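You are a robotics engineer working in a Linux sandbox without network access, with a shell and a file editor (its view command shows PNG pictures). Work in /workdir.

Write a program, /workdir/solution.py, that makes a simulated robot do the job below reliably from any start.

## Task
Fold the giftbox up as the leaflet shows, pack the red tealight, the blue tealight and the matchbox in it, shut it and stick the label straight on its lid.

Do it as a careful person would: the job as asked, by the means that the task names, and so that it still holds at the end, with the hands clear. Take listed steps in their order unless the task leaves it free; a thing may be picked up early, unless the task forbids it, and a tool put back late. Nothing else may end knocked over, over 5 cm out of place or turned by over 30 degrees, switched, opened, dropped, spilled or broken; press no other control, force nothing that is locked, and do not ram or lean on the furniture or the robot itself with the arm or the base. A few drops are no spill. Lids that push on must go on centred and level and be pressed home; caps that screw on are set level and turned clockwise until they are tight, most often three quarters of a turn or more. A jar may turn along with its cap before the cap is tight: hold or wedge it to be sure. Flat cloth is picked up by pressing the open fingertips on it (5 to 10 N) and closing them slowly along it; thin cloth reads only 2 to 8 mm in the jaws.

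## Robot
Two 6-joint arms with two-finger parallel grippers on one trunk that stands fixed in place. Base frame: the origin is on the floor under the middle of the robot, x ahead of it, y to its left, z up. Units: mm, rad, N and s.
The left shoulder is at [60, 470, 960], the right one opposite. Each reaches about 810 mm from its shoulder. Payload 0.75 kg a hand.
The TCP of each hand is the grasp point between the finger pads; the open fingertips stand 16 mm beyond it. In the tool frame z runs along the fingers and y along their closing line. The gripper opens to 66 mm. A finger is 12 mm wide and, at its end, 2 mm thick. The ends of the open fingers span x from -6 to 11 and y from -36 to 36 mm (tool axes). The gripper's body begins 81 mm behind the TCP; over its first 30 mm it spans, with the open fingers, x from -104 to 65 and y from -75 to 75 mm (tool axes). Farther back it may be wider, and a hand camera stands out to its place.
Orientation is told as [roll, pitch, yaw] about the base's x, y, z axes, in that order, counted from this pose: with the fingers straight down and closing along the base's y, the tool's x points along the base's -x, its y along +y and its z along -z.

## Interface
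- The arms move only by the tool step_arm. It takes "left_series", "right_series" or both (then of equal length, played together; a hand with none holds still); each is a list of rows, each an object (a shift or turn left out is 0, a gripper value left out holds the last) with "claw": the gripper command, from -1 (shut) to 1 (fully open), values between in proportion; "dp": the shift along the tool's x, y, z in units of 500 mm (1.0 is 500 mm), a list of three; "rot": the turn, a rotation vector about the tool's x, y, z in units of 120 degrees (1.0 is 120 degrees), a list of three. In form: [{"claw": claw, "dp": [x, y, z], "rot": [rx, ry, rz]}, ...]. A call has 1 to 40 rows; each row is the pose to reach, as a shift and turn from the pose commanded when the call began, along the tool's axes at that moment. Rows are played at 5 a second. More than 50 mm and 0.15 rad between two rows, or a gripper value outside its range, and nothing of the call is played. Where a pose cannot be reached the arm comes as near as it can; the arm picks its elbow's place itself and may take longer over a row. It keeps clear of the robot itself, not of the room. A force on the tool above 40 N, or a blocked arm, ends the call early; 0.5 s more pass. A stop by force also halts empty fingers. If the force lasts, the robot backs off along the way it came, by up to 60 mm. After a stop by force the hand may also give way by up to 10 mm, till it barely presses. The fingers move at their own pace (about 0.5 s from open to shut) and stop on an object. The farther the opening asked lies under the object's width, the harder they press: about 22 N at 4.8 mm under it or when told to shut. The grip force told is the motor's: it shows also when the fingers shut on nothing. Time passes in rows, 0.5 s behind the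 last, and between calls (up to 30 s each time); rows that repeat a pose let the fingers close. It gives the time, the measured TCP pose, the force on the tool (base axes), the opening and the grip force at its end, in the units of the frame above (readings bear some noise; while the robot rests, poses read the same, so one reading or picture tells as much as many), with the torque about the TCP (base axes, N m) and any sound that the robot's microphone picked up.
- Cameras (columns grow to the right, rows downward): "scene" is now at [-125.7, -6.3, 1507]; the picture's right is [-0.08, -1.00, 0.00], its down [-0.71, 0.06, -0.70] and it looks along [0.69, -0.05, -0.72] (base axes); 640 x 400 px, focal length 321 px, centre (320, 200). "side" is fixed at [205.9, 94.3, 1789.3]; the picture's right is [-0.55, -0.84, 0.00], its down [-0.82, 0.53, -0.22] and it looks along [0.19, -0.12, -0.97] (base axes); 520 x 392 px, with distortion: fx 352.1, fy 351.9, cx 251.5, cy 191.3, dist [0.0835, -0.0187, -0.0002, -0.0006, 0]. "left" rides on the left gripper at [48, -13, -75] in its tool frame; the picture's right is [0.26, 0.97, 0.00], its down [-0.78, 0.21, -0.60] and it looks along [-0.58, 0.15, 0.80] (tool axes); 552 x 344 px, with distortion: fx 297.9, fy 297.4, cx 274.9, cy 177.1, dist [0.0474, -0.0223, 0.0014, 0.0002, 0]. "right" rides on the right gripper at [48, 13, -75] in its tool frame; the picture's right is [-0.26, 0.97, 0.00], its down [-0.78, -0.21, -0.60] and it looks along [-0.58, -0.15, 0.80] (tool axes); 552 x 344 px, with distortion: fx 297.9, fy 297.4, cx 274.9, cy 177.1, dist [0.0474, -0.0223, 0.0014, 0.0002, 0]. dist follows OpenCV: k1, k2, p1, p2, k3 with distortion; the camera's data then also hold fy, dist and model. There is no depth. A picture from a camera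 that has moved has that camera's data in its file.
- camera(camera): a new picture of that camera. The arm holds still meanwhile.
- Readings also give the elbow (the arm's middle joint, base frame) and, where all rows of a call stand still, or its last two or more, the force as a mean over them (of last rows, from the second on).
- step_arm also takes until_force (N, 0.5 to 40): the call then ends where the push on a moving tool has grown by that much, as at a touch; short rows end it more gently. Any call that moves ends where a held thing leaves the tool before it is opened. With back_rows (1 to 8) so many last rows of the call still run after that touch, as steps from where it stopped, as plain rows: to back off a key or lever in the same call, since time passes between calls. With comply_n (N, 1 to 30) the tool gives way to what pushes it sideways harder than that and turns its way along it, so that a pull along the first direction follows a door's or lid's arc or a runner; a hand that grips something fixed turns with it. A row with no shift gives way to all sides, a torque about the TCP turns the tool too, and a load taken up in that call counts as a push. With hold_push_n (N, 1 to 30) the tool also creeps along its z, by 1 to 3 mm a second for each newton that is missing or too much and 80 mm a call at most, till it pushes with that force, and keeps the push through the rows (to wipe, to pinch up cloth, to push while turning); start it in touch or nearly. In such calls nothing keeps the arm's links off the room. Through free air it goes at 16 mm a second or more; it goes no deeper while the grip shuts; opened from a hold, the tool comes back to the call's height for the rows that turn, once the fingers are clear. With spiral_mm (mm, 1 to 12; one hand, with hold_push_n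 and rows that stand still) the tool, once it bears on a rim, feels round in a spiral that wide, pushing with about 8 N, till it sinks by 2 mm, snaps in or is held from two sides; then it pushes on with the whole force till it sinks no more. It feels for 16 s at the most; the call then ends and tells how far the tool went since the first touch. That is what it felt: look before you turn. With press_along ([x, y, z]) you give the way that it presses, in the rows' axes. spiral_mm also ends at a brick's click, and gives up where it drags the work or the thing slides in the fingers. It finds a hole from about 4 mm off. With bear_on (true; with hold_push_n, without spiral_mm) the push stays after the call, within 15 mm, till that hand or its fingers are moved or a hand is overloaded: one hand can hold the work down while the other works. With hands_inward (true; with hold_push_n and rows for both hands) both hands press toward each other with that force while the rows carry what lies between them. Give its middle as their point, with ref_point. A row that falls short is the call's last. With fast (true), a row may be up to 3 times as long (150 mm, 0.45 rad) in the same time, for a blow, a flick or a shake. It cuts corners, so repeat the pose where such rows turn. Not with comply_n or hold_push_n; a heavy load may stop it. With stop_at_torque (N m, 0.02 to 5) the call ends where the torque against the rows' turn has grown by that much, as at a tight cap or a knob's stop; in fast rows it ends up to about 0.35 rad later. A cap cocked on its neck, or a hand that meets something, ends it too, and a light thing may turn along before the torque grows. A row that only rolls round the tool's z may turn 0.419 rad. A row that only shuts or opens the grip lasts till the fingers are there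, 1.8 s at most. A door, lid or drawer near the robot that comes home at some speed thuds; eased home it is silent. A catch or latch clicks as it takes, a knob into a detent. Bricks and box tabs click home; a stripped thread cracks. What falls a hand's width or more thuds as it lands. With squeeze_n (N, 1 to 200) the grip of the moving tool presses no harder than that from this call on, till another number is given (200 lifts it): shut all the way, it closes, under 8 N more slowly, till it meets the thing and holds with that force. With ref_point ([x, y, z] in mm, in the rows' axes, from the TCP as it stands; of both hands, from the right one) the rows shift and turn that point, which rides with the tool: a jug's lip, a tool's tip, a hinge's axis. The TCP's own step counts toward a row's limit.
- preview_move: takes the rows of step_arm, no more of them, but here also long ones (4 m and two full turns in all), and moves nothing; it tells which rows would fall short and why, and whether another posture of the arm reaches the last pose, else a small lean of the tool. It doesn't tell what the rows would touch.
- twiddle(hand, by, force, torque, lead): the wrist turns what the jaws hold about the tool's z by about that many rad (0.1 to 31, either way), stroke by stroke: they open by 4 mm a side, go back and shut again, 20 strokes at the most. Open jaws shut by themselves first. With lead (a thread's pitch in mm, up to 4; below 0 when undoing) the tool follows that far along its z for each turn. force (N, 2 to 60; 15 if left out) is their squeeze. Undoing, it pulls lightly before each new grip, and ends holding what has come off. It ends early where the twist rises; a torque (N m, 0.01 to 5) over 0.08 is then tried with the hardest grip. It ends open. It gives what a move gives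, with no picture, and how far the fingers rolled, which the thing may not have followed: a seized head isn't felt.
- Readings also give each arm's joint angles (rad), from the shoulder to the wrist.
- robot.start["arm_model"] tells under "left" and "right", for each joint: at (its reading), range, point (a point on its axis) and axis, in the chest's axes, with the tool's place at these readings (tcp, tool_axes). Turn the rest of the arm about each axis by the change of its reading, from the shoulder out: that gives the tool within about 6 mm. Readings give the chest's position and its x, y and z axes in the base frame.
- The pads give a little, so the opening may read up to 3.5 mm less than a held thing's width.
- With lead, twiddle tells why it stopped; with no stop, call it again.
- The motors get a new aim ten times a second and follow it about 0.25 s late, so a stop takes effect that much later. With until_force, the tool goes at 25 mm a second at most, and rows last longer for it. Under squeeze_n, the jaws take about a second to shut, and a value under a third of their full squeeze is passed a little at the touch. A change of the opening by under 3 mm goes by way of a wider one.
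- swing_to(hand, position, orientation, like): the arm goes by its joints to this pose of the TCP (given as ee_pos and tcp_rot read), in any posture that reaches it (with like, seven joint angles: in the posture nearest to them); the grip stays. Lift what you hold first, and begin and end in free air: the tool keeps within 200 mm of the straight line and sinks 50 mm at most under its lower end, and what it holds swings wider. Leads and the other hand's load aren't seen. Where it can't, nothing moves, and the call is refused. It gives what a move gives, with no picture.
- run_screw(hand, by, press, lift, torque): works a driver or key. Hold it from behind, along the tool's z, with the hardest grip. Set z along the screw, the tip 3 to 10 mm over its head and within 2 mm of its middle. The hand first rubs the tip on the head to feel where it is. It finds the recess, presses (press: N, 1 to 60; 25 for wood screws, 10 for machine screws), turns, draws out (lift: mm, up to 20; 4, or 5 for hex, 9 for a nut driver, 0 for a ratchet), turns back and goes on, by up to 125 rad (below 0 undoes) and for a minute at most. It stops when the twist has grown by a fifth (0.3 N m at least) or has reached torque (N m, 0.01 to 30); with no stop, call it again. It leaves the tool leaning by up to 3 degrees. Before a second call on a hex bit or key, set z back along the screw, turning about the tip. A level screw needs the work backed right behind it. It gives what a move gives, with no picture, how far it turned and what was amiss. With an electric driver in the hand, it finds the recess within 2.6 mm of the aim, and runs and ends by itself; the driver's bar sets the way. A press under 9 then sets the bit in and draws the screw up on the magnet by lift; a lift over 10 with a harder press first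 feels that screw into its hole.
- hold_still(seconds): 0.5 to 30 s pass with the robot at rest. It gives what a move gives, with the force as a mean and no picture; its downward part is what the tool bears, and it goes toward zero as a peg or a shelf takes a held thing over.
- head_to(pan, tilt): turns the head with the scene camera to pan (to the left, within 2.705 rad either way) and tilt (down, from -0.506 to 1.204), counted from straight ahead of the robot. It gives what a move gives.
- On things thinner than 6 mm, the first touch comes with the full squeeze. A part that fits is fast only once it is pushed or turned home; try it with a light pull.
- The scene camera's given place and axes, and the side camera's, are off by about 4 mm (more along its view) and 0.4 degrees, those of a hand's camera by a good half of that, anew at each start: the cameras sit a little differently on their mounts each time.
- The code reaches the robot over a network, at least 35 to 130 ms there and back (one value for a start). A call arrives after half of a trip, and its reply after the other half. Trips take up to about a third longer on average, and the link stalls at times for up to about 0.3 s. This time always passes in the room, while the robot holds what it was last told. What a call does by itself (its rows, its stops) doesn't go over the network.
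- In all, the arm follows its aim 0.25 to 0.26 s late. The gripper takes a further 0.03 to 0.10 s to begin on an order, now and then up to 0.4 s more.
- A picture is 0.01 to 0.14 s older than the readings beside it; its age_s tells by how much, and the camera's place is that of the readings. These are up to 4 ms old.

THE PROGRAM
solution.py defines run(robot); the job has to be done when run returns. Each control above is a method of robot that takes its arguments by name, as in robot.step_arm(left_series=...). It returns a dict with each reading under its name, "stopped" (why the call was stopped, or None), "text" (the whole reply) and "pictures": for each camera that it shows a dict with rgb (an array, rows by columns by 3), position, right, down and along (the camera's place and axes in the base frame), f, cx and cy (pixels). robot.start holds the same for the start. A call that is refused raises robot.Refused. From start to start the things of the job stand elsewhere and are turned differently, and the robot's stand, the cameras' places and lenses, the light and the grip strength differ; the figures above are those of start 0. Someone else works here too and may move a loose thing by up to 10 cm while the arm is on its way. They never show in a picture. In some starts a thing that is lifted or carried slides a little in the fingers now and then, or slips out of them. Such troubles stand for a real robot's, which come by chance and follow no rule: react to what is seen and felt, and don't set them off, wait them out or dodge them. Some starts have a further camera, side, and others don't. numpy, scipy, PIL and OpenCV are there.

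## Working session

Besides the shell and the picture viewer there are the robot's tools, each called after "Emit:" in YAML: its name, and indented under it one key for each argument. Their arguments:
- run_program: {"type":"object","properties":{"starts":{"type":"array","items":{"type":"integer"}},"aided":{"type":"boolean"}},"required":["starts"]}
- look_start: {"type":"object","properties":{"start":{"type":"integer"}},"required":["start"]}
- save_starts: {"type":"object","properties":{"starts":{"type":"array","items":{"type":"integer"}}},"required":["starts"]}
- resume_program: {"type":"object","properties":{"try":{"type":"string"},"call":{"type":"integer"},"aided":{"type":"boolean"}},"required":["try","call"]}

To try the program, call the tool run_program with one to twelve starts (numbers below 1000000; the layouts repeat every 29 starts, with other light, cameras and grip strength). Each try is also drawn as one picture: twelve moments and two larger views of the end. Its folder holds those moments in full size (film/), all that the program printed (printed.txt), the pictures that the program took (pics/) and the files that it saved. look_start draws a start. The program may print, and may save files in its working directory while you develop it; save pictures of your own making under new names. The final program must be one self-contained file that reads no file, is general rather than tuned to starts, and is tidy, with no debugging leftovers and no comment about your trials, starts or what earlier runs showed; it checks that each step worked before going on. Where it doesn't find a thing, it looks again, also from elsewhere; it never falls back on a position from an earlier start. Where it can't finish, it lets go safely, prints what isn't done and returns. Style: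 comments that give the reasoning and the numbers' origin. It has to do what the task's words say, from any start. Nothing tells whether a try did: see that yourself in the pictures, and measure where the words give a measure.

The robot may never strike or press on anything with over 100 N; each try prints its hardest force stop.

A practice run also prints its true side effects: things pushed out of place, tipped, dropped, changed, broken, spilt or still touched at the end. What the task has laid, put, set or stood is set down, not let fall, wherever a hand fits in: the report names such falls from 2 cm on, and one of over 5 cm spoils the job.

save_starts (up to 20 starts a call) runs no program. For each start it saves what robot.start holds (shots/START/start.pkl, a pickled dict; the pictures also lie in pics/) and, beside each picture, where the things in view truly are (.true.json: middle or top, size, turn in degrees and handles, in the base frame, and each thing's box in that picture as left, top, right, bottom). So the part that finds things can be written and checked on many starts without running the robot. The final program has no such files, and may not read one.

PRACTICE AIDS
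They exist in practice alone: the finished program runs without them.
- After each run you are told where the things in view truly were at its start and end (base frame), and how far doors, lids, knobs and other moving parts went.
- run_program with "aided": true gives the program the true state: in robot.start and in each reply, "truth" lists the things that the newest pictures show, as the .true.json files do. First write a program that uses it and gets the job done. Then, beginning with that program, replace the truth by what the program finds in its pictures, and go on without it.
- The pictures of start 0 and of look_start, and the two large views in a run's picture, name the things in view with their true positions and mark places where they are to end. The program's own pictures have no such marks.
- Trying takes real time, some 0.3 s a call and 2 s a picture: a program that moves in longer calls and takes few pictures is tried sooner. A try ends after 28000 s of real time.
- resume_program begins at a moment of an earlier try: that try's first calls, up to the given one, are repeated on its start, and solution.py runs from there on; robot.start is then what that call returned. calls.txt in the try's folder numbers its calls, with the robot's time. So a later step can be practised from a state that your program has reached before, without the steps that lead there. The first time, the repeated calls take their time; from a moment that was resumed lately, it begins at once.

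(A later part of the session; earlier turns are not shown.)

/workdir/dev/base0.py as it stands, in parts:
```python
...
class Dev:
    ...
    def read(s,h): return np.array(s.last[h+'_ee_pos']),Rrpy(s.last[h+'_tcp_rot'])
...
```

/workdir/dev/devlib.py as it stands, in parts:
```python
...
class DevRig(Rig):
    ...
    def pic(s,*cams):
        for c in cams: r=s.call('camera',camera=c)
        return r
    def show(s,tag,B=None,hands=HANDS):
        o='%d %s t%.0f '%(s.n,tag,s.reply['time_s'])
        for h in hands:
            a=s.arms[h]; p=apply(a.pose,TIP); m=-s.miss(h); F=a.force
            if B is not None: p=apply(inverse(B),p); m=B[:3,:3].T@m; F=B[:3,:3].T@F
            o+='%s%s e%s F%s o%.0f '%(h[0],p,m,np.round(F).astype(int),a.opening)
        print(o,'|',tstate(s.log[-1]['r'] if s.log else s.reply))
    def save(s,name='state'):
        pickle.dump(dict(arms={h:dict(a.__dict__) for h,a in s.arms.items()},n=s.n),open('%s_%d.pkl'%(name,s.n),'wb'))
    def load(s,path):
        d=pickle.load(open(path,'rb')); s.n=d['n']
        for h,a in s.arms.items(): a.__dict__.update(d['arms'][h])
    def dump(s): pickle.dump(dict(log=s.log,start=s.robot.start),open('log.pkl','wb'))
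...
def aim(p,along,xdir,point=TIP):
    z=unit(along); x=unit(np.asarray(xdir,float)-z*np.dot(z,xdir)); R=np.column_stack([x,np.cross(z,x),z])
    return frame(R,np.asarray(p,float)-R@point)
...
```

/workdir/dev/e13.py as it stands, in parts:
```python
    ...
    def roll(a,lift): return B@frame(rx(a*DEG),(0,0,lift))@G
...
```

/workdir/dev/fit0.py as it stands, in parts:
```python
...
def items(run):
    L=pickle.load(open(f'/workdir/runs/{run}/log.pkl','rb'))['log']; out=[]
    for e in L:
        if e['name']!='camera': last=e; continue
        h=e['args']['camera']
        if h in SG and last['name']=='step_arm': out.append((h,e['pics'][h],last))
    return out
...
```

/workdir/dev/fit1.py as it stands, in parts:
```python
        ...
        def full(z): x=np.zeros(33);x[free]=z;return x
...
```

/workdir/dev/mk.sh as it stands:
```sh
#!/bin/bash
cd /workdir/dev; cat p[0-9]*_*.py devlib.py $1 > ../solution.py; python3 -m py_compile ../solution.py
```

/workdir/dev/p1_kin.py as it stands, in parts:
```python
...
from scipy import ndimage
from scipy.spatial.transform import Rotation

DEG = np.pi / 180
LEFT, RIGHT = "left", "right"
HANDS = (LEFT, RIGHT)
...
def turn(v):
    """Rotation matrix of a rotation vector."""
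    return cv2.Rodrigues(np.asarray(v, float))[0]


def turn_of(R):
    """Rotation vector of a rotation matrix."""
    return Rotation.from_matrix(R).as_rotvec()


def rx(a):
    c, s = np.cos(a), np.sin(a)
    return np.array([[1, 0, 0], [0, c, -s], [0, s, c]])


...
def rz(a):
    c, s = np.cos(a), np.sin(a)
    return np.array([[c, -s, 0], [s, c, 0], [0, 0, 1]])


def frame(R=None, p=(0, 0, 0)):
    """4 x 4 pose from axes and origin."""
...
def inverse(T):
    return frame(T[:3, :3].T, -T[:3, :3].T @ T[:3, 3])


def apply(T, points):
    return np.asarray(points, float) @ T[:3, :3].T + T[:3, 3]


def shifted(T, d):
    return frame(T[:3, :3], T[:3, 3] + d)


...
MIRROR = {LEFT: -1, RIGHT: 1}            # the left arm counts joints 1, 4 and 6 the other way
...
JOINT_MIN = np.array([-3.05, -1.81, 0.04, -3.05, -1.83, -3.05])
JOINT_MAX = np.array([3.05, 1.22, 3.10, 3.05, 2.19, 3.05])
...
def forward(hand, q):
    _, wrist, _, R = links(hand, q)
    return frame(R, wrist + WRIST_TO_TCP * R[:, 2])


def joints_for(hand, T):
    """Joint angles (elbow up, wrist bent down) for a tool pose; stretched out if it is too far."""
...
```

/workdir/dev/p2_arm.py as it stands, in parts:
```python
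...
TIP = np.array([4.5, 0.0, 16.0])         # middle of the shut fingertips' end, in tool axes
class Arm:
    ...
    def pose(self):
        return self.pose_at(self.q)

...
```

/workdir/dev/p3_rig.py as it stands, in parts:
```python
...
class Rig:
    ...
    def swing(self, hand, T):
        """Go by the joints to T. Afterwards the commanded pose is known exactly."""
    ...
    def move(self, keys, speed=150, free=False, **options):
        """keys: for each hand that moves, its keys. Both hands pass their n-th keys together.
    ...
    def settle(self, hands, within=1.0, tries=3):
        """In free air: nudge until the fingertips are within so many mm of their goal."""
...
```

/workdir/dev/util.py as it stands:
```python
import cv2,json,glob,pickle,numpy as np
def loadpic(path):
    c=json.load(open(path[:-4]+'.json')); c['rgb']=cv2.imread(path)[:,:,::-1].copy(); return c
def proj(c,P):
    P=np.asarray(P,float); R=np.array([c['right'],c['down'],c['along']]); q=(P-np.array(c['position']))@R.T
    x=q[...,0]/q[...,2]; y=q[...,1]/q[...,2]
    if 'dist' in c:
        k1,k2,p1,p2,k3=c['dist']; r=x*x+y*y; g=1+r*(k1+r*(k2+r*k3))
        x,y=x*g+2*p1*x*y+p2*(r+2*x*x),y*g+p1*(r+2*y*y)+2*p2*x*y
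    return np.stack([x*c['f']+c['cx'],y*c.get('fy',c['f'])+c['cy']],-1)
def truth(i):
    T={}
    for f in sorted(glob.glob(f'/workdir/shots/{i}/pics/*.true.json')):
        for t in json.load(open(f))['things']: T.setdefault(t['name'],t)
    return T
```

View /workdir/start0/pics/000_scene.png

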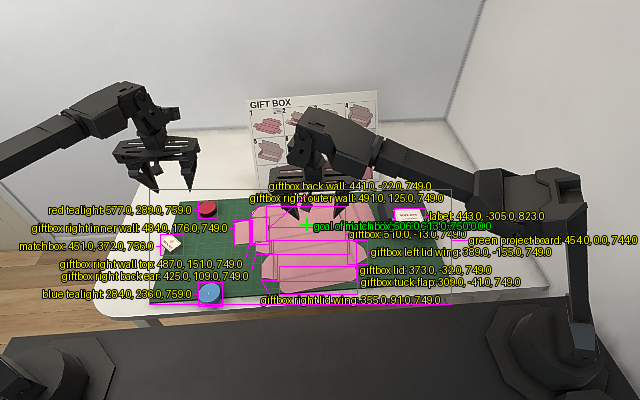

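View /workdir/shots/4/pics/000_scene.png

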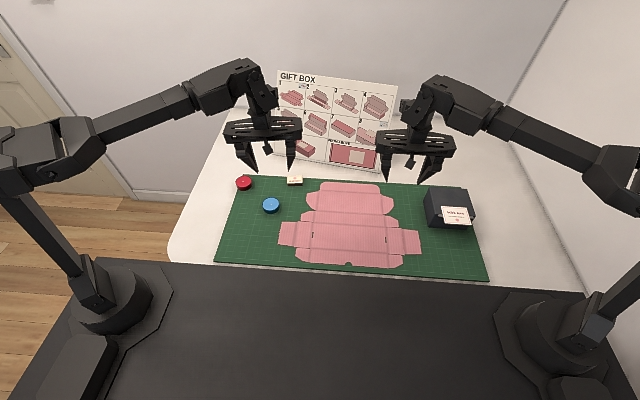

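```bash
cd /workdir/dev; cat > p4_shapes.py <<'EOF'


# ---------------------------------------------------------------- the box's geometry
# Box axes: X to the right, Y toward the lid, Z up, from the middle of the floor panel, on the mat.
# Outlines and creases (mm) are measured on the flat blank. The card is 2 mm thick and folds about
# its middle; a positive angle folds a panel toward the side that lies up.

CARD = 2.0


def both_sides(half):
    return half + [(-x, y) for x, y in half[::-1]]


def blank_panels():
    """name: (the panel it hangs on, a point of its crease, the way it points from there, outline)."""
    ear = [(113.5, 48), (151, 48), (155.5, 52), (155.5, 76), (132, 90.5), (113.5, 91.5)]
    panels = {
        "floor": (None, (0, 0), (0, 1), both_sides([(116, -46), (116, 46)])),
        "front": ("floor", (0, -46), (0, -1), both_sides([(113.3, -46), (113.3, -93)])),
        "back": ("floor", (0, 46), (0, 1), both_sides([(113.3, 46), (113.3, 92.5)])),
        "lid": ("back", (0, 92.5), (0, 1), both_sides([(108, 92.5), (108, 183)])),
        "tuck": ("lid", (0, 183), (0, 1), both_sides([(104, 183), (104, 208), (102, 215), (98, 221),
                                                      (93, 224), (86, 225)]))}
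    for s in (-1, 1):
        for name, parent, x, outline in (
                ("outer", "floor", 116, [(116, -47), (163, -47), (163, 47), (116, 47)]),
                ("top", ("outer", s), 163, [(163, -44.5), (168, -44.5), (168, 44.5), (163, 44.5)]),
                ("inner", ("top", s), 168, [(168, -44.3), (213, -41), (213, 41), (168, 44.3)]),
                ("front ear", "front", 113.5, [(x, -y) for x, y in ear]),
                ("back ear", "back", 113.5, ear),
                ("wing", "lid", 107.5, [(107.5, 95), (118, 98), (128, 105), (138, 116), (147, 133),
                                        (147, 165), (107.5, 178)])):
            panels[name, s] = (parent, (s * x, 0), (s, 0), [(s * x, y) for x, y in outline])
    return panels


PANELS = blank_panels()


def panel_poses(angles, box=np.eye(4)):
    """For each panel, the motion that takes it from the flat blank to these angles (degrees)."""
    poses = {}
    for name, (parent, point, way, _) in PANELS.items():
        pivot = np.array([*point, CARD / 2])
        R = turn(angles.get(name, 0) * DEG * np.array([way[1], -way[0], 0.0]))
        poses[name] = (box if parent is None else poses[parent]) @ frame(R, pivot - R @ pivot)
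    return poses


def along_outline(outline, step):
    """Points at most `step` apart round an outline."""
    corners = np.array(outline, float)
    return np.vstack([np.linspace(a, b, int(np.ceil(np.linalg.norm(b - a) / step)), endpoint=False)
                      for a, b in zip(corners, np.roll(corners, -1, 0))])


def panel_points(outline, step=7.0):
    """Points in a panel's middle plane: close together on its rim, a grid within."""
    corners = np.array(outline, np.float32)
    low, high = corners.min(0), corners.max(0)
    grid = [(x, y) for x in np.arange(low[0] + step / 2, high[0], step) for y in np.arange(low[1] + step / 2, high[1], step)
            if cv2.pointPolygonTest(corners, (float(x), float(y)), True) > 2]
    flat = np.vstack([along_outline(outline, 3.0), np.reshape(grid, (-1, 2))])
    return np.c_[flat, np.full(len(flat), CARD / 2)]


PANEL_POINTS = {name: panel_points(panel[3]) for name, panel in PANELS.items()}


# ---------------------------------------------------------------- the hand's geometry
# Convex parts in tool axes (mm), from the robot's description and the hand's look in the cameras.

def block(xs, ys, zs):
    return np.array([(x, y, z) for x in xs for y in ys for z in zs], float)


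class Convex:
    def __init__(self, corners):
        self.corners = np.asarray(corners, float)
        self.planes = np.unique(ConvexHull(self.corners).equations.round(5), axis=0).astype(np.float32)

    def distance(self, points):
        """How far points lie outside (never more than truly); below zero inside."""
        return (self.planes[:, :3] @ points.T + self.planes[:, 3:]).max(0)


# The finger on the +y side when shut, by its cross-sections; the other is its mirror image.
FINGER = Convex(np.vstack([block((0, 9), (0, 2), [16]), block((-19, 19), (3.5, 22), [-35]),
                           block((-28, 28), (5, 26), [-55, -80])]))
BODY = {hand: [Convex(block((-30, 30), (-76, 76), (-103, -77))),                    # the fingers' rail
               Convex(block((-35, 32), (-38, 38), (-215, -100))),                   # motor and wrist
               Convex(block((-112, -25), (-28, 28), (-143, -96))),                  # the big camera
               Convex(block((25, 67), 13 * MIRROR[hand] + np.array([-13, 13]), (-98, -72)))]
        for hand in HANDS}


def finger_distance(points, opening):
    folded = points.copy()
    folded[:, 1] = np.abs(folded[:, 1]) - opening / 2
    return FINGER.distance(folded)


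def body_distance(hand, points):
    return np.min([part.distance(points) for part in BODY[hand]], 0)


def hand_corners(hand, opening):
    finger = FINGER.corners + [0, opening / 2, 0]
    return np.vstack([finger, finger * [1, -1, 1]] + [part.corners for part in BODY[hand]])
EOF
sed -i 's/^from scipy.spatial.transform import Rotation/from scipy.spatial import ConvexHull\nfrom scipy.spatial.transform import Rotation/' p1_kin.py
cat > lib.py <<'EOF'
import glob,os
for _f in sorted(glob.glob('/workdir/dev/p[0-9]*_*.py'))+['/workdir/dev/devlib.py']: exec(compile(open(_f).read(),_f,'exec'))
def draw(scenes,out='/workdir/pics/a.png',views=((0,0),(90,0),(0,90)),S=1.0,size=(380,300),centre=(0,30,90)):
    """scenes: list of (angles,[(hand,T,opening)],extra convex list). views: (azimuth,elevation)"""
    cols=[]
    for sc in scenes:
        angles,hands=sc[:2]; extra=sc[2] if len(sc)>2 else []
        row=[]
        for az,el in views:
            V=rx((el-90)*DEG)@rz(-az*DEG)   # x right, y up, z toward viewer
            im=np.full((size[1],size[0],3),255,np.uint8); polys=[]
            for n,T in panel_poses(angles).items():
                P=apply(T,np.c_[np.array(PANELS[n][3],float),np.ones(len(PANELS[n][3]))]); polys.append((P,(200,170,255),False))
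            for h,T,o in hands:
                f=FINGER.corners+[0,o/2,0]
                for c in [f,f*[1,-1,1]]+[b.corners for b in BODY[h]]: polys.append((apply(T,c),(150,150,150) if h==LEFT else (200,140,90),True))
            for c in extra: polys.append((c,(120,200,120),True))
            for P,col,hull in sorted(polys,key=lambda p:(p[0].mean(0)@V[2])):
                q=((P-centre)@V.T)[:,:2]*[S,-S]+np.array(size)/2; q=np.round(q*8).astype(np.int32)
                if hull: q=cv2.convexHull(q)
                ov=im.copy(); cv2.fillPoly(ov,[q],col,shift=3); im=cv2.addWeighted(ov,.55,im,.45,0); cv2.polylines(im,[q],True,(40,40,40),1,cv2.LINE_AA,3)
            cv2.rectangle(im,(0,0),(size[0]-1,size[1]-1),(0,0,0)); row.append(im)
        cols.append(np.hstack(row))
    cv2.imwrite(out,np.vstack(cols))
EOF
cat > t.py <<'EOF'
from lib import *
from util import truth
print(sum(len(p) for p in PANEL_POINTS.values()), len(FINGER.planes))
for i in range(29):
    T=truth(i); b=T['giftbox']; B=frame(rz(b['yaw']*DEG),(*b['centre'][:2],748)); I=inverse(B)
    o='%2d (%d,%d) %d '%(i,*b['centre'][:2],b['yaw'])
    for n,t in T.items():
        if n.startswith('giftbox') or 'goal' in n or 'leaflet' in n: continue
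        p=t.get('centre') or t.get('top')
        if p is None: continue
        q=apply(I,p); o+='%s(%d,%d,%d) '%(n[:3] if 'feeder' not in n else 'FD',*q)
        if 'board' in n or 'feeder' in n: o+='y%d '%(t['yaw']-b['yaw'])
    print(o)
print([ (n,t) for n,t in truth(4).items() if not n.startswith('giftbox ')])
EOF
python3 t.py
```

```text
3721 14
 0 (510,-13) 98 red(289,-108,11) blu(278,189,11) mat(389,4,8) lab(-279,106,75) gre(20,53,-4) y-188 
 1 (323,53) -96 red(-306,6,11) blu(-221,123,11) mat(-268,206,8) lab(370,112,75) 
 2 (333,-27) -90 red(-315,67,11) blu(-257,214,11) mat(-225,87,8) lab(305,53,75) gre(0,65,-4) y0 
 3 (334,-14) -90 red(-308,99,11) blu(-315,185,11) mat(-223,102,8) lab(305,53,75) gre(0,65,-4) y0 
 4 (339,-50) -90 red(-368,185,11) blu(-257,95,11) mat(-194,214,8) lab(305,54,75) 
 5 (437,17) -91 red(-381,188,11) blu(-209,189,11) mat(-357,-15,8) lab(305,55,75) 
 6 (289,0) -90 red(-352,85,11) blu(-349,229,11) mat(-219,188,8) lab(305,54,75) gre(0,65,-4) y0 
 7 (289,-100) -90 red(-374,181,11) blu(-213,206,11) mat(-213,118,8) lab(305,54,75) gre(0,65,-4) y0 FD(305,106,37) y0 
 8 (389,-100) -90 red(-287,-92,11) blu(-364,218,11) mat(-230,102,8) lab(305,54,75) gre(0,65,-4) y0 
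 9 (339,-50) -90 red(-335,94,11) blu(-246,175,11) mat(-368,23,8) lab(305,54,75) gre(0,65,-4) y0 
10 (339,-50) -90 red(-367,141,11) blu(-314,243,10) mat(-350,-8,8) lab(305,54,75) 
11 (335,-98) -90 red(-309,-24,11) blu(-306,91,11) mat(-380,-30,8) lab(305,56,75) gre(0,65,-4) y0 
12 (390,16) -90 red(-298,-104,11) blu(-211,208,11) mat(-378,59,8) lab(304,54,75) gre(0,65,-4) y0 
13 (386,-19) -90 red(-344,-65,11) blu(-314,199,11) mat(-327,82,8) lab(305,55,75) 
14 (287,65) -105 red(-328,169,9) blu(-313,79,11) mat(-272,0,8) lab(342,149,75) gre(45,81,-4) y15 
15 (385,-52) -90 red(-362,-9,11) blu(-327,204,11) mat(-287,72,8) lab(304,56,75) 
16 (320,-92) -102 red(-412,-45,11) blu(-450,123,11) mat(-264,132,8) lab(242,126,75) gre(-58,73,-4) y12 
17 (386,-76) -90 red(-345,9,11) blu(-215,-96,11) mat(-206,96,8) lab(304,56,75) FD(304,108,37) y0 gre(-1,65,-4) y0 
18 (389,-50) -90 red(-273,256,8) blu(-304,45,11) mat(-219,78,8) lab(305,54,75) 
19 (387,-24) -90 red(-343,-19,11) blu(-305,197,11) mat(-258,-44,8) lab(305,55,75) gre(0,65,-4) y0 
20 (389,0) -90 red(-319,-12,11) blu(-211,215,11) mat(-382,166,8) lab(305,54,75) 
21 (334,14) -90 red(-381,57,11) blu(-310,239,11) mat(-263,-9,8) lab(305,54,75) gre(0,65,-4) y0 
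22 (385,-64) -90 red(-348,72,11) blu(-350,205,11) mat(-319,-55,8) lab(305,53,75) 
23 (386,-73) -89 red(-197,170,11) blu(-383,40,11) mat(-280,210,8) lab(305,53,75) gre(0,65,-4) y0 
24 (392,-21) -90 red(-409,175,11) blu(-282,171,11) mat(-268,-42,8) lab(267,95,75) 
25 (332,-121) -90 red(-331,216,11) blu(-296,-35,11) mat(-205,212,8) lab(305,54,75) FD(305,106,37) y0 gre(0,65,-4) y0 
26 (382,11) -89 red(-355,139,11) blu(-253,152,11) mat(-341,-37,8) lab(304,53,75) gre(0,65,-4) y0 FD(304,105,37) y0 
27 (368,-37) -90 red(-335,-24,11) blu(-232,154,11) mat(-332,98,8) lab(318,75,75) 
28 (289,0) -90 red(-377,166,11) blu(-276,250,9) mat(-208,99,8) lab(305,54,75) gre(0,65,-4) y0 
[('giftbox', {'name': 'giftbox', 'centre': [339.0, -50.0, 749.0], 'size': [231.0, 92.0, 2.0], 'yaw': -90.0, 'tilt': 0, 'foot_top_z': [748.0, 750.0], 'box': [41, -2, 228, 64]}), ('red tealight', {'name': 'red tealight', 'centre': [524.0, 319.0, 759.0], 'size': [55.0, 55.0, 22.0], 'yaw': 113.0, 'tilt': 0, 'foot_top_z': [748.0, 770.0], 'box': [328, 188, 365, 223]}), ('blue tealight', {'name': 'blue tealight', 'centre': [434.0, 207.0, 759.0], 'size': [55.0, 55.0, 22.0], 'yaw': -144.0, 'tilt': 0, 'foot_top_z': [748.0, 770.0], 'box': [282, 115, 322, 156]}), ('matchbox', {'name': 'matchbox', 'centre': [553.0, 144.0, 756.0], 'size': [53.0, 36.0, 16.0], 'yaw': -83.0, 'tilt': 0, 'foot_top_z': [748.0, 764.0], 'box': [219, 171, 255, 201]}), ('label', {'name': 'label', 'centre': [393.0, -355.0, 823.0], 'size': [75.0, 62.0, 0.0], 'yaw': -90.0, 'tilt': 0, 'foot_top_z': [823.0, 824.0]})]
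```

```bash
cd /workdir/dev; cat > design.py <<'EOF'
from lib import *
def surf(xs,ys,zs,step=12):
    g=[np.linspace(a,b,max(2,int((b-a)/step)+1)) for a,b in(xs,ys,zs)]
    P=np.array(np.meshgrid(*g)).reshape(3,-1).T
    return P[np.any([(abs(P[:,i]-v[0])<1e-6)|(abs(P[:,i]-v[1])<1e-6) for i,v in enumerate((xs,ys,zs))],0)]
def hand_cloud(h,T,o):
    P=[surf(*[(b.corners[:,i].min(),b.corners[:,i].max()) for i in range(3)],step=15) for b in BODY[h]]
    c=FINGER.corners; f=np.vstack([np.linspace(c[i],c[i+4],6) for i in range(4)]+[np.linspace(c[i+4],c[8+2*i],4) for i in range(4)])+[0,o/2,0]
    return apply(T,np.vstack(P+[f,f*[1,-1,1]]))
def world(px=-109):
    return np.vstack([surf((-330,330),(px-40,px),(25,85)),surf((245,365),(47,165),(0,75)),surf((267,343),(22,50),(72,76))])
def orient(lean_x,lean_y,spin):
    """the hand leans toward +X / +Y by these (deg, as a rotation vector), spin about its own axis"""
    return turn(np.array([-lean_y,lean_x,0.])*DEG)@rz(spin*DEG)@np.array([[0,-1,0],[-1,0,0],[0,0,-1.]])
def touch(R,o,sg,PT,name,spot,side=-1):
    n=side*PT[:3,2]; target=apply(PT,[*spot,1+side])
    tip=np.array([4.5,sg*(o/2+1),16.]); T=frame(R,target-R@tip)
    t=max(0,*[-(R@np.array([x,y,0]))@n for x in(-4.5,4.5) for y in((-1,1) if sg else(-2,2))])
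    rim=along_outline(PANELS[name][3],2); rim=apply(inverse(T)@PT,np.c_[rim,np.full(len(rim),1+side)]); d=-R.T@n
    for s in((sg,) if sg else(-1,1)):
        p=rim*[1,s,1]-[0,o/2,0]; a=FINGER.planes[:,:3]@(d*[1,s,1]); b=FINGER.planes[:,:3]@p.T+FINGER.planes[:,3:]
        a=np.where(abs(a)<1e-6,1e-6,a); q=-b/a[:,None]; out=q[a>0].min(0); inn=q[a<0].max(0)
        if (out>inn).any(): t=max(t,out[out>inn].max())
    return shifted(T,n*t),t
BS=[frame(rz(-90*DEG),(x,y,748)) for x,y in((289,-100),(389,15),(389,-100),(289,65))]
def arm_cost(h,T):
    c=0
    for B in BS:
        W=B@T; q=joints_for(h,W); e=np.linalg.norm(forward(h,q)[:3,3]-W[:3,3])
        c+=e/4+max(0,(JOINT_MIN+.15-q).max(),(q-JOINT_MAX+.15).max())*30+max(0,.25-q[4])*20+max(0,abs(q[3])-2)*10
    return c/2
def gaps(h,T,o,sg,poses,name,env,items=22):
    I=inverse(T); out={}
    for n,PT in poses.items():
        p=apply(I@PT,PANEL_POINTS[n]).astype(np.float32); d=body_distance(h,p).min()
        if n!=name: d=min(d,finger_distance(p,o).min()+2)
        elif sg: d=min(d,FINGER.distance(p*[1,-sg,1]-[0,o/2,0]).min()+2)
        out[n]=d-1
    p=apply(I,env).astype(np.float32); out['env']=min(body_distance(h,p).min(),finger_distance(p,o).min())-4
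    c=apply(T,hand_corners(h,o)); out['mat']=(c[:,2]-np.where(c[:,0]<-170,items,0)).min()+2
    return out
def cost(h,x,o,sg,st,env,soft):
    angles,name,spot=st[:3]; poses=st[3]
    T,t=touch(orient(*x),o,sg,poses[name],name,spot)
    g=gaps(h,T,o,sg,poses,name,env)
    c=sum(max(0,7-d)**2*soft.get(n,1)/10 for n,d in g.items())
    return c+arm_cost(h,T)+max(0,t-5)*.3+(np.hypot(*x[:2])/60)**2,T,t,g
def search(h,stations,env,modes=((0,0),(66,1),(66,-1)),soft={},w=3,spins=range(-180,180,30),leans=range(-60,61,15),refine=True):
    stations=[(a,n,s,panel_poses(a)) for a,n,s in stations]
    X=np.array([(a,b,s) for a in leans for b in leans if np.hypot(a,b)<=68 for s in spins],float)
    Q=Rotation.from_matrix([orient(*x) for x in X]).as_quat(); D=2*np.arccos(np.clip(abs(Q@Q.T),0,1)); res=[]
    for o,sg in modes:
        ac=np.array([arm_cost(h,touch(orient(*x),o,sg,stations[len(stations)//2][3][stations[0][1]],stations[0][1],stations[0][2])[0]) for x in X])
        C=[np.array([cost(h,x,o,sg,st,env,soft)[0] if a<25 else 999 for x,a in zip(X,ac)]) for st in stations]
        J=C[0]; back=[]
        for c in C[1:]: M=J[:,None]+w*D**2; back.append(M.argmin(0)); J=M.min(0)+c
        k=[J.argmin()]
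        for b in back[::-1]: k.append(b[k[-1]])
        xs=X[k[::-1]].copy(); rng=np.random.default_rng(0)
        def loc(i,x): return cost(h,x,o,sg,stations[i],env,soft)[0]+w*sum(np.sum(turn_of(orient(*x).T@orient(*xs[j]))**2) for j in(i-1,i+1) if 0<=j<len(xs))
        for it in range(4 if refine else 0):
            for i in range(len(xs)):
                b=loc(i,xs[i])
                for _ in range(15):
                    x=xs[i]+rng.normal(size=3)*6/(1+it*.6); c=loc(i,x)
                    if c<b: b=c; xs[i]=x
        print('mode',o,sg,'J %.1f'%J.min()); sc=[]
        for x,st in zip(xs,stations):
            c,T,t,g=cost(h,x,o,sg,st,env,soft); sc.append((st[0],[(h,T,o)]))
            print('  ',st[0].get(st[1]),np.round(x).astype(int),'c%.1f arm%.1f t%.0f'%(c,arm_cost(h,T),t),{n:round(float(d)) for n,d in g.items() if d<5})
        res.append(sc)
    return res
EOF
cat > t.py <<'EOF'
from design import *
import sys
W=world()
up={'front':88,'back':88}
pinL=aim((-40,-10,2),(.5,0.2,-1),(0,-1,0)); pinR=aim((40,-10,2),(-.5,0.2,-1),(0,-1,0))
k=sys.argv[1]
if k=='rb': search(RIGHT,[({**up,('back ear',1):a},('back ear',1),(145,62)) for a in(0,45,90,120,146)],np.vstack([W,hand_cloud(LEFT,pinL,0)]))
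if k=='rf': search(RIGHT,[({**up,('back ear',1):88,('front ear',1):a},('front ear',1),(145,-62)) for a in(0,45,90,120,146)],np.vstack([W,hand_cloud(LEFT,pinL,0)]))
EOF
export OMP_NUM_THREADS=1 OPENBLAS_NUM_THREADS=1; time (python3 t.py rb > /tmp/a & python3 t.py rf > /tmp/b; wait); cat /tmp/a /tmp/b
```

```text
mode 0 0 J 11.3
   0 [20 28 66] c0.3 arm0.0 t4 {}
   45 [17 -9 31] c1.7 arm0.0 t9 {('wing', 1): 5}
   90 [15 -9  5] c0.1 arm0.0 t5 {}
   120 [  8 -18 -17] c0.1 arm0.0 t5 {}
   146 [  7 -27 -27] c0.2 arm0.0 t3 {}
mode 66 1 J 15.7
   0 [ 0 23  3] c0.9 arm0.0 t4 {'env': 4}
   45 [  2 -19  17] c3.4 arm0.0 t16 {}
   90 [  5 -22  -3] c0.5 arm0.0 t6 {}
   120 [  3 -28  -5] c0.2 arm0.0 t5 {}
   146 [ -4 -40  -4] c0.5 arm0.0 t3 {}
mode 66 -1 J 7.7
   0 [29 19 59] c0.3 arm0.0 t3 {}
   45 [33  3 39] c0.3 arm0.0 t2 {}
   90 [39  0 31] c0.4 arm0.0 t2 {}
   120 [45 -4 27] c0.6 arm0.0 t3 {}
   146 [57 -4 25] c2.1 arm0.9 t4 {}
mode 0 0 J 7.9
   0 [  31   -1 -181] c1.7 arm0.0 t10 {}
   45 [ 38   0 168] c0.4 arm0.0 t4 {}
   90 [  38    2 -184] c0.4 arm0.0 t2 {}
   120 [  39    7 -182] c0.4 arm0.0 t3 {}
   146 [  41    5 -186] c0.5 arm0.0 t4 {}
mode 66 1 J 5.8
   0 [  7  -2 156] c0.8 arm0.0 t8 {}
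   45 [  6  -2 166] c0.0 arm0.0 t3 {}
   90 [   8   -5 -185] c0.0 arm0.0 t1 {}
   120 [  10   -2 -180] c0.0 arm0.0 t3 {}
   146 [  17    1 -174] c0.1 arm0.0 t5 {}
mode 66 -1 J 6.0
   0 [ 30   0 -27] c1.3 arm0.0 t8 {}
   45 [ 28   2 -16] c0.2 arm0.0 t3 {}
   90 [ 31  -3 -11] c0.3 arm0.0 t2 {}
   120 [42 -2 -7] c0.5 arm0.0 t3 {}
   146 [62  8 -1] c1.3 arm0.1 t4 {}
real	0m21.178s
user	0m39.392s
sys	0m0.205s
```

```bash
cd /workdir/dev; cat > t.py <<'EOF'
from design import *
import sys
W=world()
k=sys.argv[1]
def st(base,name,ear,spot,angs,ears): return [({**base,name:a,ear:e},name,spot) for a,e in zip(angs,ears)]
if k=='f':
    pin=aim((45,-10,2),(-.5,-0.2,-1),(0,-1,0))
    search(LEFT,st({},'front',('front ear',-1),(-100,-81),(22,45,70,95,120,143),(42,30,20,15,10,0)),np.vstack([W,hand_cloud(RIGHT,pin,0)]),soft={('front ear',-1):.3})
if k=='b':
    pin=aim((45,-10,2),(-.7,0.3,-1),(0,-1,0))
    search(LEFT,st({'front':88},'back',('back ear',-1),(-100,81),(22,45,70,95,120,143),(42,30,20,15,10,0)),W,soft={('back ear',-1):.3})
EOF
export OMP_NUM_THREADS=1 OPENBLAS_NUM_THREADS=1; time (python3 t.py f > /tmp/a & python3 t.py b > /tmp/b; wait); cat /tmp/a /tmp/b
```

```text
mode 0 0 J 103.5
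   22 [   0  -45 -180] c58.1 arm0.0 t15 {'env': -15, 'mat': -2}
   45 [ -1 -45 151] c37.8 arm0.0 t10 {'env': -12}
   70 [   0    0 -180] c2.7 arm0.0 t14 {}
   95 [   0   -7 -179] c0.0 arm0.0 t5 {}
   120 [   1   -6 -178] c0.0 arm0.0 t4 {}
   143 [   2   -6 -176] c0.0 arm0.0 t2 {}
mode 66 1 J 27.7
   22 [-48  13   6] c7.7 arm0.0 t13 {('front ear', -1): 2, 'mat': 1}
   45 [-54  14  23] c5.4 arm0.0 t11 {('front ear', -1): -1, 'mat': 5}
   70 [-31  -2  59] c1.6 arm0.0 t7 {('front ear', -1): 2}
   95 [-13  -8  58] c0.3 arm0.0 t3 {('front ear', -1): 4}
   120 [-12  -6  60] c0.0 arm0.0 t3 {}
   143 [-9 -3 63] c0.0 arm0.0 t2 {}
mode 66 -1 J 29.0
   22 [ -48   18 -176] c10.0 arm1.0 t13 {('front ear', -1): 2, 'env': 4, 'mat': 1}
   45 [ -42   21 -125] c6.1 arm0.0 t19 {('front ear', -1): 1}
   70 [ -11   -5 -102] c0.3 arm0.0 t5 {('front ear', -1): 4}
   95 [ -4  -5 -98] c0.0 arm0.0 t2 {}
   120 [ -2  -2 -94] c0.0 arm0.0 t1 {}
   143 [ -1  -1 -91] c0.0 arm0.0 t1 {}
mode 0 0 J 148.7
   22 [-38  34 -89] c74.0 arm13.3 t19 {'lid': -3, ('back ear', -1): 2, ('wing', -1): -9, 'mat': -6}
   45 [-49  13 -67] c28.7 arm0.1 t17 {'lid': 0, ('back ear', -1): 2, ('wing', -1): -5, 'mat': 1}
   70 [-53  35 -88] c12.5 arm3.7 t3 {'lid': 2, ('back ear', -1): 2, ('wing', -1): 0}
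   95 [-48  26 -83] c2.2 arm0.2 t3 {('back ear', -1): 3}
   120 [-29  18 -86] c0.4 arm0.0 t3 {}
   143 [-21  14 -86] c0.2 arm0.0 t2 {}
mode 66 1 J 24.6
   22 [-51 -10   3] c8.2 arm0.0 t13 {('back ear', -1): 2, ('wing', -1): 4, 'mat': 1}
   45 [-60   8  -9] c3.0 arm0.0 t9 {('back ear', -1): 2}
   70 [-59  18 -28] c1.8 arm0.0 t5 {('back ear', -1): 2}
   95 [-54  25 -11] c1.4 arm0.0 t4 {('back ear', -1): 4}
   120 [-35  18  -6] c0.5 arm0.0 t3 {}
   143 [-26  14  -5] c0.2 arm0.0 t2 {}
mode 66 -1 J 27.8
   22 [ -49   -5 -194] c7.3 arm0.0 t11 {('back ear', -1): 2, ('wing', -1): 3, 'mat': 3}
   45 [ -58    7 -198] c3.2 arm0.0 t9 {('back ear', -1): 2}
   70 [-56  23 145] c1.9 arm0.0 t5 {('back ear', -1): 2}
   95 [-47  17 126] c1.2 arm0.0 t4 {('back ear', -1): 3}
   120 [-45  26 147] c0.9 arm0.0 t3 {}
   143 [-37  18 146] c0.5 arm0.0 t3 {}
real	0m24.234s
user	0m40.530s
sys	0m0.169s
```

```bash
cd /workdir/dev; cat > e14.py <<'EOF'
def run(robot):
    g=DevRig(robot); g.load('/workdir/runs/019_start4/state_16.pkl'); B=frame(rz(-90*DEG),(340,-47,748))
    F=lambda x,y,z:B[:3,:3]@np.array([x,y,z],float)
    def H(y,z): return B@aim((-20,y,z),(.15,0,-1),(0,-1,0))
    G=inverse(B)@g.arms[RIGHT].goal
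    def roll(a,y,lift=0):
        p=np.array([0,y,1.]); R=rx(a*DEG); return B@frame(R,p-R@p+R@[0,0,lift])@G
    for y,yp,s in((46,70,-1),(-46,-70,1)):
        g.move({LEFT:[(H(yp,60),1),H(yp,14)]},free=True); g.settle([LEFT])
        g.move({LEFT:[H(yp,8),(H(yp,8),None,F(0,0,-22))]},speed=30); g.show('pin',B,[LEFT])
        for a,l in((12,5),(24,8),(32,8),(40,8)):
            g.move({RIGHT:[roll(s*a,y,l)]},speed=60); g.show('roll %d'%a,B,[RIGHT])
        g.pic('scene')
        g.move({RIGHT:[roll(s*20,y,4),roll(0,y,0)]},speed=60); g.show('down',B,[RIGHT])
        g.move({LEFT:[H(yp,8),H(yp,60)]},speed=80); g.show('off',B,[LEFT]); g.save()
    g.dump()
EOF
./mk.sh e14.py
```

```text
(no output)
```

Emit:
resume_program:
  try: "019_start4"
  call: 16
  aided: true

```text
start 4: the program ran to its end; ended at 55 s after 24 calls; force stops 0; side effects: giftbox right inner is still touched; picture: runs/020_start4/film.png
truly, at the start (base frame, mm): giftbox middle [339.0, -50.0, 749.0], turned -90.0 degrees; red tealight middle [524.0, 319.0, 759.0], turned 113.0 degrees; giftbox inside top [343.0, -50.0, 750.0], turned -90.0 degrees; blue tealight middle [434.0, 207.0, 759.0], turned -144.0 degrees; matchbox middle [553.0, 144.0, 756.0], turned -83.0 degrees; label middle [393.0, -355.0, 823.0], turned -90.0 degrees; giftbox right outer wall middle [339.0, -189.0, 749.0], turned to 0.0 degrees (shut 90.0, open 0.0); giftbox right front ear middle [271.0, -183.0, 749.0], turned to -0.0 degrees (shut 90.0, open 0.0); giftbox right wall top middle [339.0, -215.0, 749.0], turned to -0.0 degrees (shut 90.0, open 0.0); giftbox right back ear middle [407.0, -183.0, 749.0], turned to 0.0 degrees (shut 90.0, open 0.0); giftbox right inner wall middle [339.0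, -240.0, 749.0], turned to -0.0 degrees (shut 90.0, open 0.0); giftbox front wall middle [270.0, -50.0, 749.0], turned to 0.0 degrees (shut 90.0, open 0.0); giftbox left inner wall middle [339.0, 140.0, 749.0], turned to -0.0 degrees (shut 90.0, open 0.0); giftbox left wall top middle [339.0, 115.0, 749.0], turned to -0.0 degrees (shut 90.0, open 0.0); giftbox left outer wall middle [339.0, 89.0, 749.0], turned to 0.0 degrees (shut 90.0, open 0.0); giftbox left front ear middle [271.0, 83.0, 749.0], turned to -0.0 degrees (shut 90.0, open 0.0)
truly, at the end (base frame, mm): giftbox middle [339.0, -46.0, 749.0], turned -90.0 degrees; red tealight middle [524.0, 319.0, 759.0], turned 113.0 degrees; giftbox inside top [343.0, -46.0, 750.0], turned -90.0 degrees; blue tealight middle [434.0, 207.0, 759.0], turned -144.0 degrees; matchbox middle [553.0, 144.0, 756.0], turned -83.0 degrees; label middle [393.0, -355.0, 823.0], turned -90.0 degrees; giftbox right inner wall middle [340.0, -226.0, 768.0], turned to 56.4 degrees (shut 90.0, open 0.0); giftbox right wall top middle [340.0, -212.0, 749.0], turned to 0.5 degrees (shut 90.0, open 0.0); giftbox right outer wall middle [340.0, -186.0, 749.0], turned to -0.1 degrees (shut 90.0, open 0.0); giftbox front wall middle [270.0, -46.0, 752.0], turned to 7.2 degrees (shut 90.0, open 0.0); giftbox right front ear middle [272.0, -179.0, 752.0], turned to 0.1 degrees (shut 90.0, open 0.0); giftbox right back ear middle [407.0, -179.0, 752.0], turned to 0.1 degrees (shut 90.0, open 0.0); giftbox left front ear middle [272.0, 86.0, 752.0], turned to 0.1 degrees (shut 90.0, open 0.0); giftbox back wall middle [409.0, -46.0, 752.0], turned to 6.6 degrees (shut 90.0, open 0.0); green project board middle [404.0, -50.0, 744.0], turned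 -90.0 degrees; giftbox left outer wall middle [339.0, 93.0, 749.0], turned to 0.7 degrees (shut 90.0, open 0.0)
truly, parts that move: giftbox right outer wall turns from 90 (shut) to 0 (open) degrees: 0 at the start, -0.1 to 21.1 on the way, -0.1 at the end; giftbox right front ear turns from 90 (shut) to 0 (open) degrees: -0 at the start, -0 to 0.1 on the way, 0.1 at the end; giftbox right wall top turns from 90 (shut) to 0 (open) degrees: -0 at the start, -0 to 8.7 on the way, 0.5 at the end; giftbox right back ear turns from 90 (shut) to 0 (open) degrees: 0 at the start, 0 to 0.1 on the way, 0.1 at the end; giftbox right inner wall turns from 90 (shut) to 0 (open) degrees: -0 at the start, -0 to 57.2 on the way, 56.4 at the end; giftbox front wall turns from 90 (shut) to 0 (open) degrees: 0 at the start, 0 to 30.3 on the way, 7.2 at the end; giftbox left inner wall turns from 90 (shut) to 0 (open) degrees: -0 at the start, -0 to -0 on the way, -0 at the end; giftbox left wall top turns from 90 (shut) to 0 (open) degrees: -0 at the start, -0 to -0 on the way, -0 at the end
21 pin t29 l[-22.6  68.4   6.4] e[-2.6 -1.6 -1.6] F[ 3  2 11] o66  | Rin 48, Rout 2.4, Rwall top 8.7, box [339 -46 749] -90 t0
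22 roll 12 t31 r[181.8 -14.3  45.3] e[-2.2  0.9  0.7] F[ 1 -3  0] o1  | Rin 42, Rout 8.0, Rwall top 8.0, b 9, box [340 -46 756] -90 t9
23 roll 24 t32 r[180.9  -4.2  59.8] e[-3.1 -0.6  0.6] F[-2 -3  1] o1  | Rin 39, Rout 13, Rwall top 7.0, b 19, box [342 -46 764] -89 t19
24 roll 32 t34 r[180.7   4.1  65.7] e[-3.3 -0.9  0.2] F[-1 -4  1] o1  | Rin 40, Rout 13, Rwall top 6.8, b 27, box [344 -46 770] -89 t27
25 roll 40 t35 r[179.   12.4  76.5] e[-5.  -1.9  5.8] F[  2 -13  11] o2  | Lbear 0.5, Lwing 0.6, Rin 32, Rout 21, Rwall top 4.8, b 32, box [346 -46 774] -90 t32
27 down t38 r[183.4 -19.6  29.6] e[-0.6  3.4  3.6] F[-2  4 -1] o2  | Lbear 0.6, Lwing 0.6, Rin 48, Rout 1.6, Rwall top 8.3, box [339 -46 749] -89 t0
28 off t40 l[-21.5  70.3  55. ] e[-1.5  0.3 -5. ] F[ 2  1 -1] o66  | Lbear 0.6, Lwing 0.6, Rin 49, Rout 1.2, Rwall top 8.5, b 6.1, box [339 -46 749] -89 t0
33 pin t45 l[-20.7 -70.    7.4] e[-0.7 -0.  -0.6] F[-4 -1 18] o66  | Lout 0.7, Rin 49, Rout 1.3, Rwall top 8.5, b 6.1, box [339 -46 749] -90 t0
34 roll 12 t47 r[183.  -27.3  38.2] e[-1.   2.5  3.1] F[-2  5 -2] o1  | Lout 0.7, Rin 44, Rout 6.5, Rwall top 8.0, b 6.2, box [338 -46 758] -90 t11, f 11
35 roll 24 t48 r[182.4 -35.4  45. ] e[-1.6  3.   4.5] F[-2  5 -1] o2  | Lout 0.7, Rin 40, Rout 11, Rwall top 7.0, b 6.5, box [336 -46 765] -90 t21, f 21
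36 roll 32 t49 r[183.  -39.7  42.6] e[-1.   4.3  1.5] F[-2  4  4] o2  | Lout 0.7, Rin 44, Rout 7.6, Rwall top 7.0, b 6.6, box [333 -47 771] -90 t28, f 28
   TEXT 37 right hand out of reach, approached as far as the arm can: row 2 (row 2: joint 4 at its end (1 is at the shoulder); short by 5.0 mm and 0.052 rad)
37 roll 40 t50 r[183.3 -41.5  43.4] e[-0.7  8.1  2.3] F[1 5 4] o2  | Lout 0.7, Rin 43, Rout 7.8, Rwall top 7.0, b 6.6, box [332 -47 772] -90 t30, f 30
39 down t54 r[182.3 -20.9  25.1] e[-1.7  2.1 -0.9] F[ 6 -8 11] o2  | Lout 0.7, Rin 57, Rwall top 0.5, b 6.6, box [339 -47 749] -90 t0
40 off t55 l[-18.8 -68.6  61.2] e[1.2 1.4 1.2] F[ 1  1 -2] o66  | Lout 0.7, Rin 56, Rwall top 0.5, b 6.6, box [339 -46 749] -90 t0, f 7.2
```

```bash
cd /workdir/dev; cat >> design.py <<'EOF'
def pin_search(h,tips,states,env,o=0,top=6):
    P=[panel_poses(a) for a in states]; out=[]
    for tip in tips:
        best=[]
        for x in [(a,b,s) for a in range(-60,61,10) for b in range(-40,41,10) if np.hypot(a,b)<=62 for s in range(-180,180,30)]:
            R=orient(*x); T=frame(R,np.array([*tip,4.])-R@TIP); a=arm_cost(h,T)
            if a>2: continue
            g={}
            for p in P:
                for n,d in gaps(h,T,o,0,{k:v for k,v in p.items() if k!='floor'},'floor',env).items(): g[n]=min(g.get(n,99),d)
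                if min(v for k,v in g.items() if k not in('mat','front'))<-6: break
            g.pop('mat'); 
            if tip[1]<-40: g.pop('front')
            c=sum(max(0,8-d)**2/10 for d in g.values())+a+(np.hypot(*x[:2])/40)**2
            best.append((c,x,{n:round(float(d)) for n,d in g.items() if d<7}))
        best.sort(key=lambda b:b[0]); print(tip,[('%.1f'%c,x,g) for c,x,g in best[:3]])
EOF
cat > t.py <<'EOF'
from design import *
import sys
k=sys.argv[1]
W=world(-109 if k=='a' else -150)
L=[hand_cloud(LEFT,touch(orient(*x),66,1,panel_poses({'back':a})['back'],'back',(-100,81))[0],66) for a,x in((25,(-51,-5,0)),(95,(-54,20,-10)),(110,(-45,20,-10)))]
for top in(100,112,143):
  print(top); pin_search(RIGHT,[(40,-30),(70,-30)] if top<140 else [(70,-80),(100,-70)],[{'back':a} for a in(top,top-12,top-25,60)],np.vstack([W]+L))
EOF
export OMP_NUM_THREADS=1 OPENBLAS_NUM_THREADS=1; time (python3 t.py a > /tmp/a & python3 t.py b > /tmp/b; wait); cat /tmp/a /tmp/b
```

```text
100
(40, -30) [('0.1', (0, -10, -180), {}), ('4.4', (10, -10, -180), {'env': 1}), ('5.1', (-10, -10, -180), {'env': 1})]
(70, -30) [('0.1', (0, -10, -180), {}), ('3.7', (-10, -10, -180), {'env': 2}), ('4.6', (10, -10, -180), {'env': 1})]
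112
(40, -30) [('35.6', (0, -20, -180), {'lid': 2, 'tuck': 2, 'env': -9}), ('37.0', (0, -10, -180), {'lid': -10, 'tuck': 3}), ('42.8', (10, -10, -180), {'lid': -11, 'tuck': 4, 'env': 1})]
(70, -30) [('35.6', (0, -20, -180), {'lid': 2, 'tuck': 2, 'env': -9}), ('44.8', (0, -10, -180), {'lid': -12, 'tuck': 3}), ('46.8', (0, -30, 90), {'lid': 6, 'tuck': 6, 'env': -13})]
143
(70, -80) [('32.6', (0, 40, -90), {'lid': -10, ('wing', 1): 6}), ('32.8', (0, 40, -180), {'lid': -10, 'tuck': 7}), ('33.0', (0, 40, 0), {'lid': -10})]
(100, -70) [('33.8', (40, 20, 60), {'lid': 5, ('front ear', 1): 5, ('wing', 1): -9, 'env': 5}), ('35.7', (40, 20, 0), {('inner', 1): 6, ('front ear', 1): 5, ('wing', 1): -9, 'env': 3}), ('36.9', (40, 30, 120), {'lid': 1, ('front ear', 1): 5, ('wing', 1): -9, 'env': 6})]
100
(40, -30) [('0.1', (10, -10, 150), {}), ('0.9', (0, -10, -180), {'env': 5}), ('0.9', (0, -10, 150), {'env': 5})]
(70, -30) [('0.1', (10, -10, 150), {}), ('0.9', (0, -10, -180), {'env': 5}), ('0.9', (0, -10, 150), {'env': 5})]
112
(40, -30) [('17.1', (0, -30, 90), {'lid': 6, 'tuck': 6, 'env': -5}), ('19.2', (20, -30, -30), {'lid': 1, 'tuck': -2, ('wing', 1): 5, 'env': 7}), ('21.8', (10, -30, -90), {'lid': 5, 'tuck': 6, 'env': -6})]
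(70, -30) [('16.7', (10, -40, -30), {'front': 6, 'env': -4}), ('17.1', (0, -30, 90), {'lid': 6, 'tuck': 6, 'env': -5}), ('19.0', (-20, -30, 60), {'lid': 1, 'tuck': 1, 'env': -1})]
143
(70, -80) [('32.6', (0, 40, -90), {'lid': -10, ('wing', 1): 6}), ('32.8', (0, 40, -180), {'lid': -10, 'tuck': 7}), ('33.0', (0, 40, 0), {'lid': -10})]
(100, -70) [('17.2', (60, 10, -60), {('inner', 1): 4, ('front ear', 1): 1, ('wing', 1): -1, 'env': 7}), ('18.6', (60, 10, -90), {('outer', 1): 4, ('top', 1): 6, ('inner', 1): 6, ('front ear', 1): 1, ('wing', 1): -1}), ('21.4', (40, 0, 30), {'lid': 6, ('front ear', 1): 6, ('wing', 1): -6, 'env': 6})]
real	0m6.673s
user	0m11.517s
sys	0m0.235s
```

```bash
cd /workdir/dev
cat > p5_strokes.py <<'EOF'


# ---------------------------------------------------------------- placing a finger on a panel

def orient(lean_x, lean_y, spin):
    """Tool axes in box axes: the hand leans toward +X and +Y and is spun about itself (degrees).

    With no spin the jaws close along X and the big camera is on the side of the lid.
    """
    return turn(np.array([-lean_y, lean_x, 0.0]) * DEG) @ rz(spin * DEG) @ np.array([[0, -1, 0], [-1, 0, 0], [0, 0, -1.0]])


def tip_of(opening=0, finger=0):
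    """Middle of the end of the finger on the tool's +y (1) or -y (-1) side, or of both (0)."""
    return TIP + [0, finger * (opening / 2 + 1), 0]


def tip_at(point, lean, opening=0, finger=0):
    R = orient(*lean)
    return frame(R, np.asarray(point, float) - R @ tip_of(opening, finger))


def claw_for(opening):
    return opening / 33 - 1                  # the jaws open to 66 mm


def touch(pose, name, spot, lean, opening=0, finger=0, side=-1):
    """The tool pose at which a finger just touches a panel near `spot` (a point of the flat blank).

    `side` is -1 for the face that lay on the mat, 1 for the other. The fingers are wedges, so the
    flank may meet the panel's rim before the end meets its face.
    """
    away = side * pose[:3, 2]
    T = tip_at(apply(pose, [*spot, CARD / 2 + side]), lean, opening, finger)
    way = T[:3, :3].T @ away
    back = 4.5 * abs(way[0]) + (1 if finger else 2) * abs(way[1])       # half the size of the end
    rim = along_outline(PANELS[name][3], 2.0)
    rim = apply(inverse(T) @ pose, np.c_[rim, np.full(len(rim), CARD / 2 + side)])
    for s in (finger,) if finger else (-1, 1):
        rate = -FINGER.planes[:, :3] @ (way * [1, s, 1]) + 1e-6
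        reach = -(FINGER.planes[:, :3] @ (rim * [1, s, 1] - [0, opening / 2, 0]).T + FINGER.planes[:, 3:]) / rate[:, None]
        leaves, enters = reach[rate > 0].min(0), reach[rate < 0].max(0)
        back = max(back, leaves[leaves > enters].max(initial=0))
    return shifted(T, away * back)


def lean_at(leans, angle):
    """The lean at an angle of a stroke, from a table {angle: lean}."""
    return np.array([np.interp(angle, list(leans), column) for column in zip(*leans.values())])
EOF
cat >> devlib.py <<'EOF'
def sweep(g,B,hand,state,name,spot,angles,leans,opening,finger,force,speed=60,extra=(0,0,0),**opt):
    keys=[]
    for a in angles:
        P=panel_poses({**state,name:a})[name]; T=touch(P,name,spot,lean_at(leans,a),opening,finger)
        keys.append((B@T,claw_for(opening),B[:3,:3]@(P[:3,2]*(force(a) if callable(force) else force)+extra)))
    g.move({hand:keys},speed=speed,**opt); return keys
def pin(g,B,hand,xy,lean,force=22,opening=0,high=60):
    H=lambda z:B@tip_at((*xy,z),lean)
    g.move({hand:[(H(high),claw_for(opening)),H(13)]},free=True); g.settle([hand])
    g.move({hand:[H(4),(H(4),None,np.array([0,0,-force]))]},speed=30); return H
EOF
cat > e15.py <<'EOF'
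def run(robot):
    g=DevRig(robot); g.load('/workdir/runs/020_start4/state_40.pkl'); B=frame(rz(-90*DEG),(339,-46,748))
    F=lambda x,y,z:B[:3,:3]@np.array([x,y,z],float)
    R=g.arms[RIGHT]; T=R.goal
    g.move({RIGHT:[(T,0),shifted(T,F(15,0,12)),shifted(T,F(30,0,60))],LEFT:[B@tip_at((-20,-70,130),(-10,0,0)),B@tip_at((-170,83,110),(-40,0,0),66,1)]}); g.show('off',B)
    g.swing(RIGHT,B@tip_at((50,-25,110),(8,-10,165)))
    H=pin(g,B,RIGHT,(50,-25),(8,-10,165)); g.show('pin',B); g.save()
    W=lambda x,z:B@tip_at((x,83,z),(-50,-5,0),66,1)
    g.move({LEFT:[W(-165,30),W(-165,8)]},free=True); g.settle([LEFT])
    g.move({LEFT:[W(-165,1),(W(-165,1),1,F(0,0,-3)),(W(-140,1),1,F(2,0,-3))]},speed=30); g.show('in',B,[LEFT])
    g.move({LEFT:[(W(-120,1),1,F(2,0,-3))]},speed=30); g.show('in',B,[LEFT])
    g.move({LEFT:[(W(-100,1),1,F(3,0,-3))]},speed=30); g.show('in',B,[LEFT]); g.pic(LEFT)
    leans={22:(-50,-5,0),45:(-58,8,-5),70:(-58,18,-15),95:(-52,22,-11),120:(-35,18,-6),143:(-26,14,-5)}
    for rng in((30,38,45),(53,62,70),(78,86,93,100)):
        sweep(g,B,LEFT,{},'back',(-100,81),rng,leans,66,1,3); g.show('up %d'%rng[-1],B,[LEFT])
    g.pic('scene'); g.save()
    sweep(g,B,LEFT,{},'back',(-100,78),(100,),leans,66,1,3,extra=(0,0,-2)); g.show('bias',B,[LEFT])
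    g.move({RIGHT:[H(4),H(20),B@tip_at((200,-50,120),(15,-10,165))]}); g.show('gone',B)
    for rng in((110,120),(130,137,143)):
        sweep(g,B,LEFT,{},'back',(-100,78),rng,leans,66,1,3.5,extra=(0,0,-1)); g.show('up %d'%rng[-1],B,[LEFT])
    g.pic('scene')
    sweep(g,B,LEFT,{},'back',(-100,78),(130,115,100,85,72),leans,66,1,0); g.show('back',B,[LEFT])
    g.save(); g.dump()
EOF
./mk.sh e15.py
```

```text
(no output)
```

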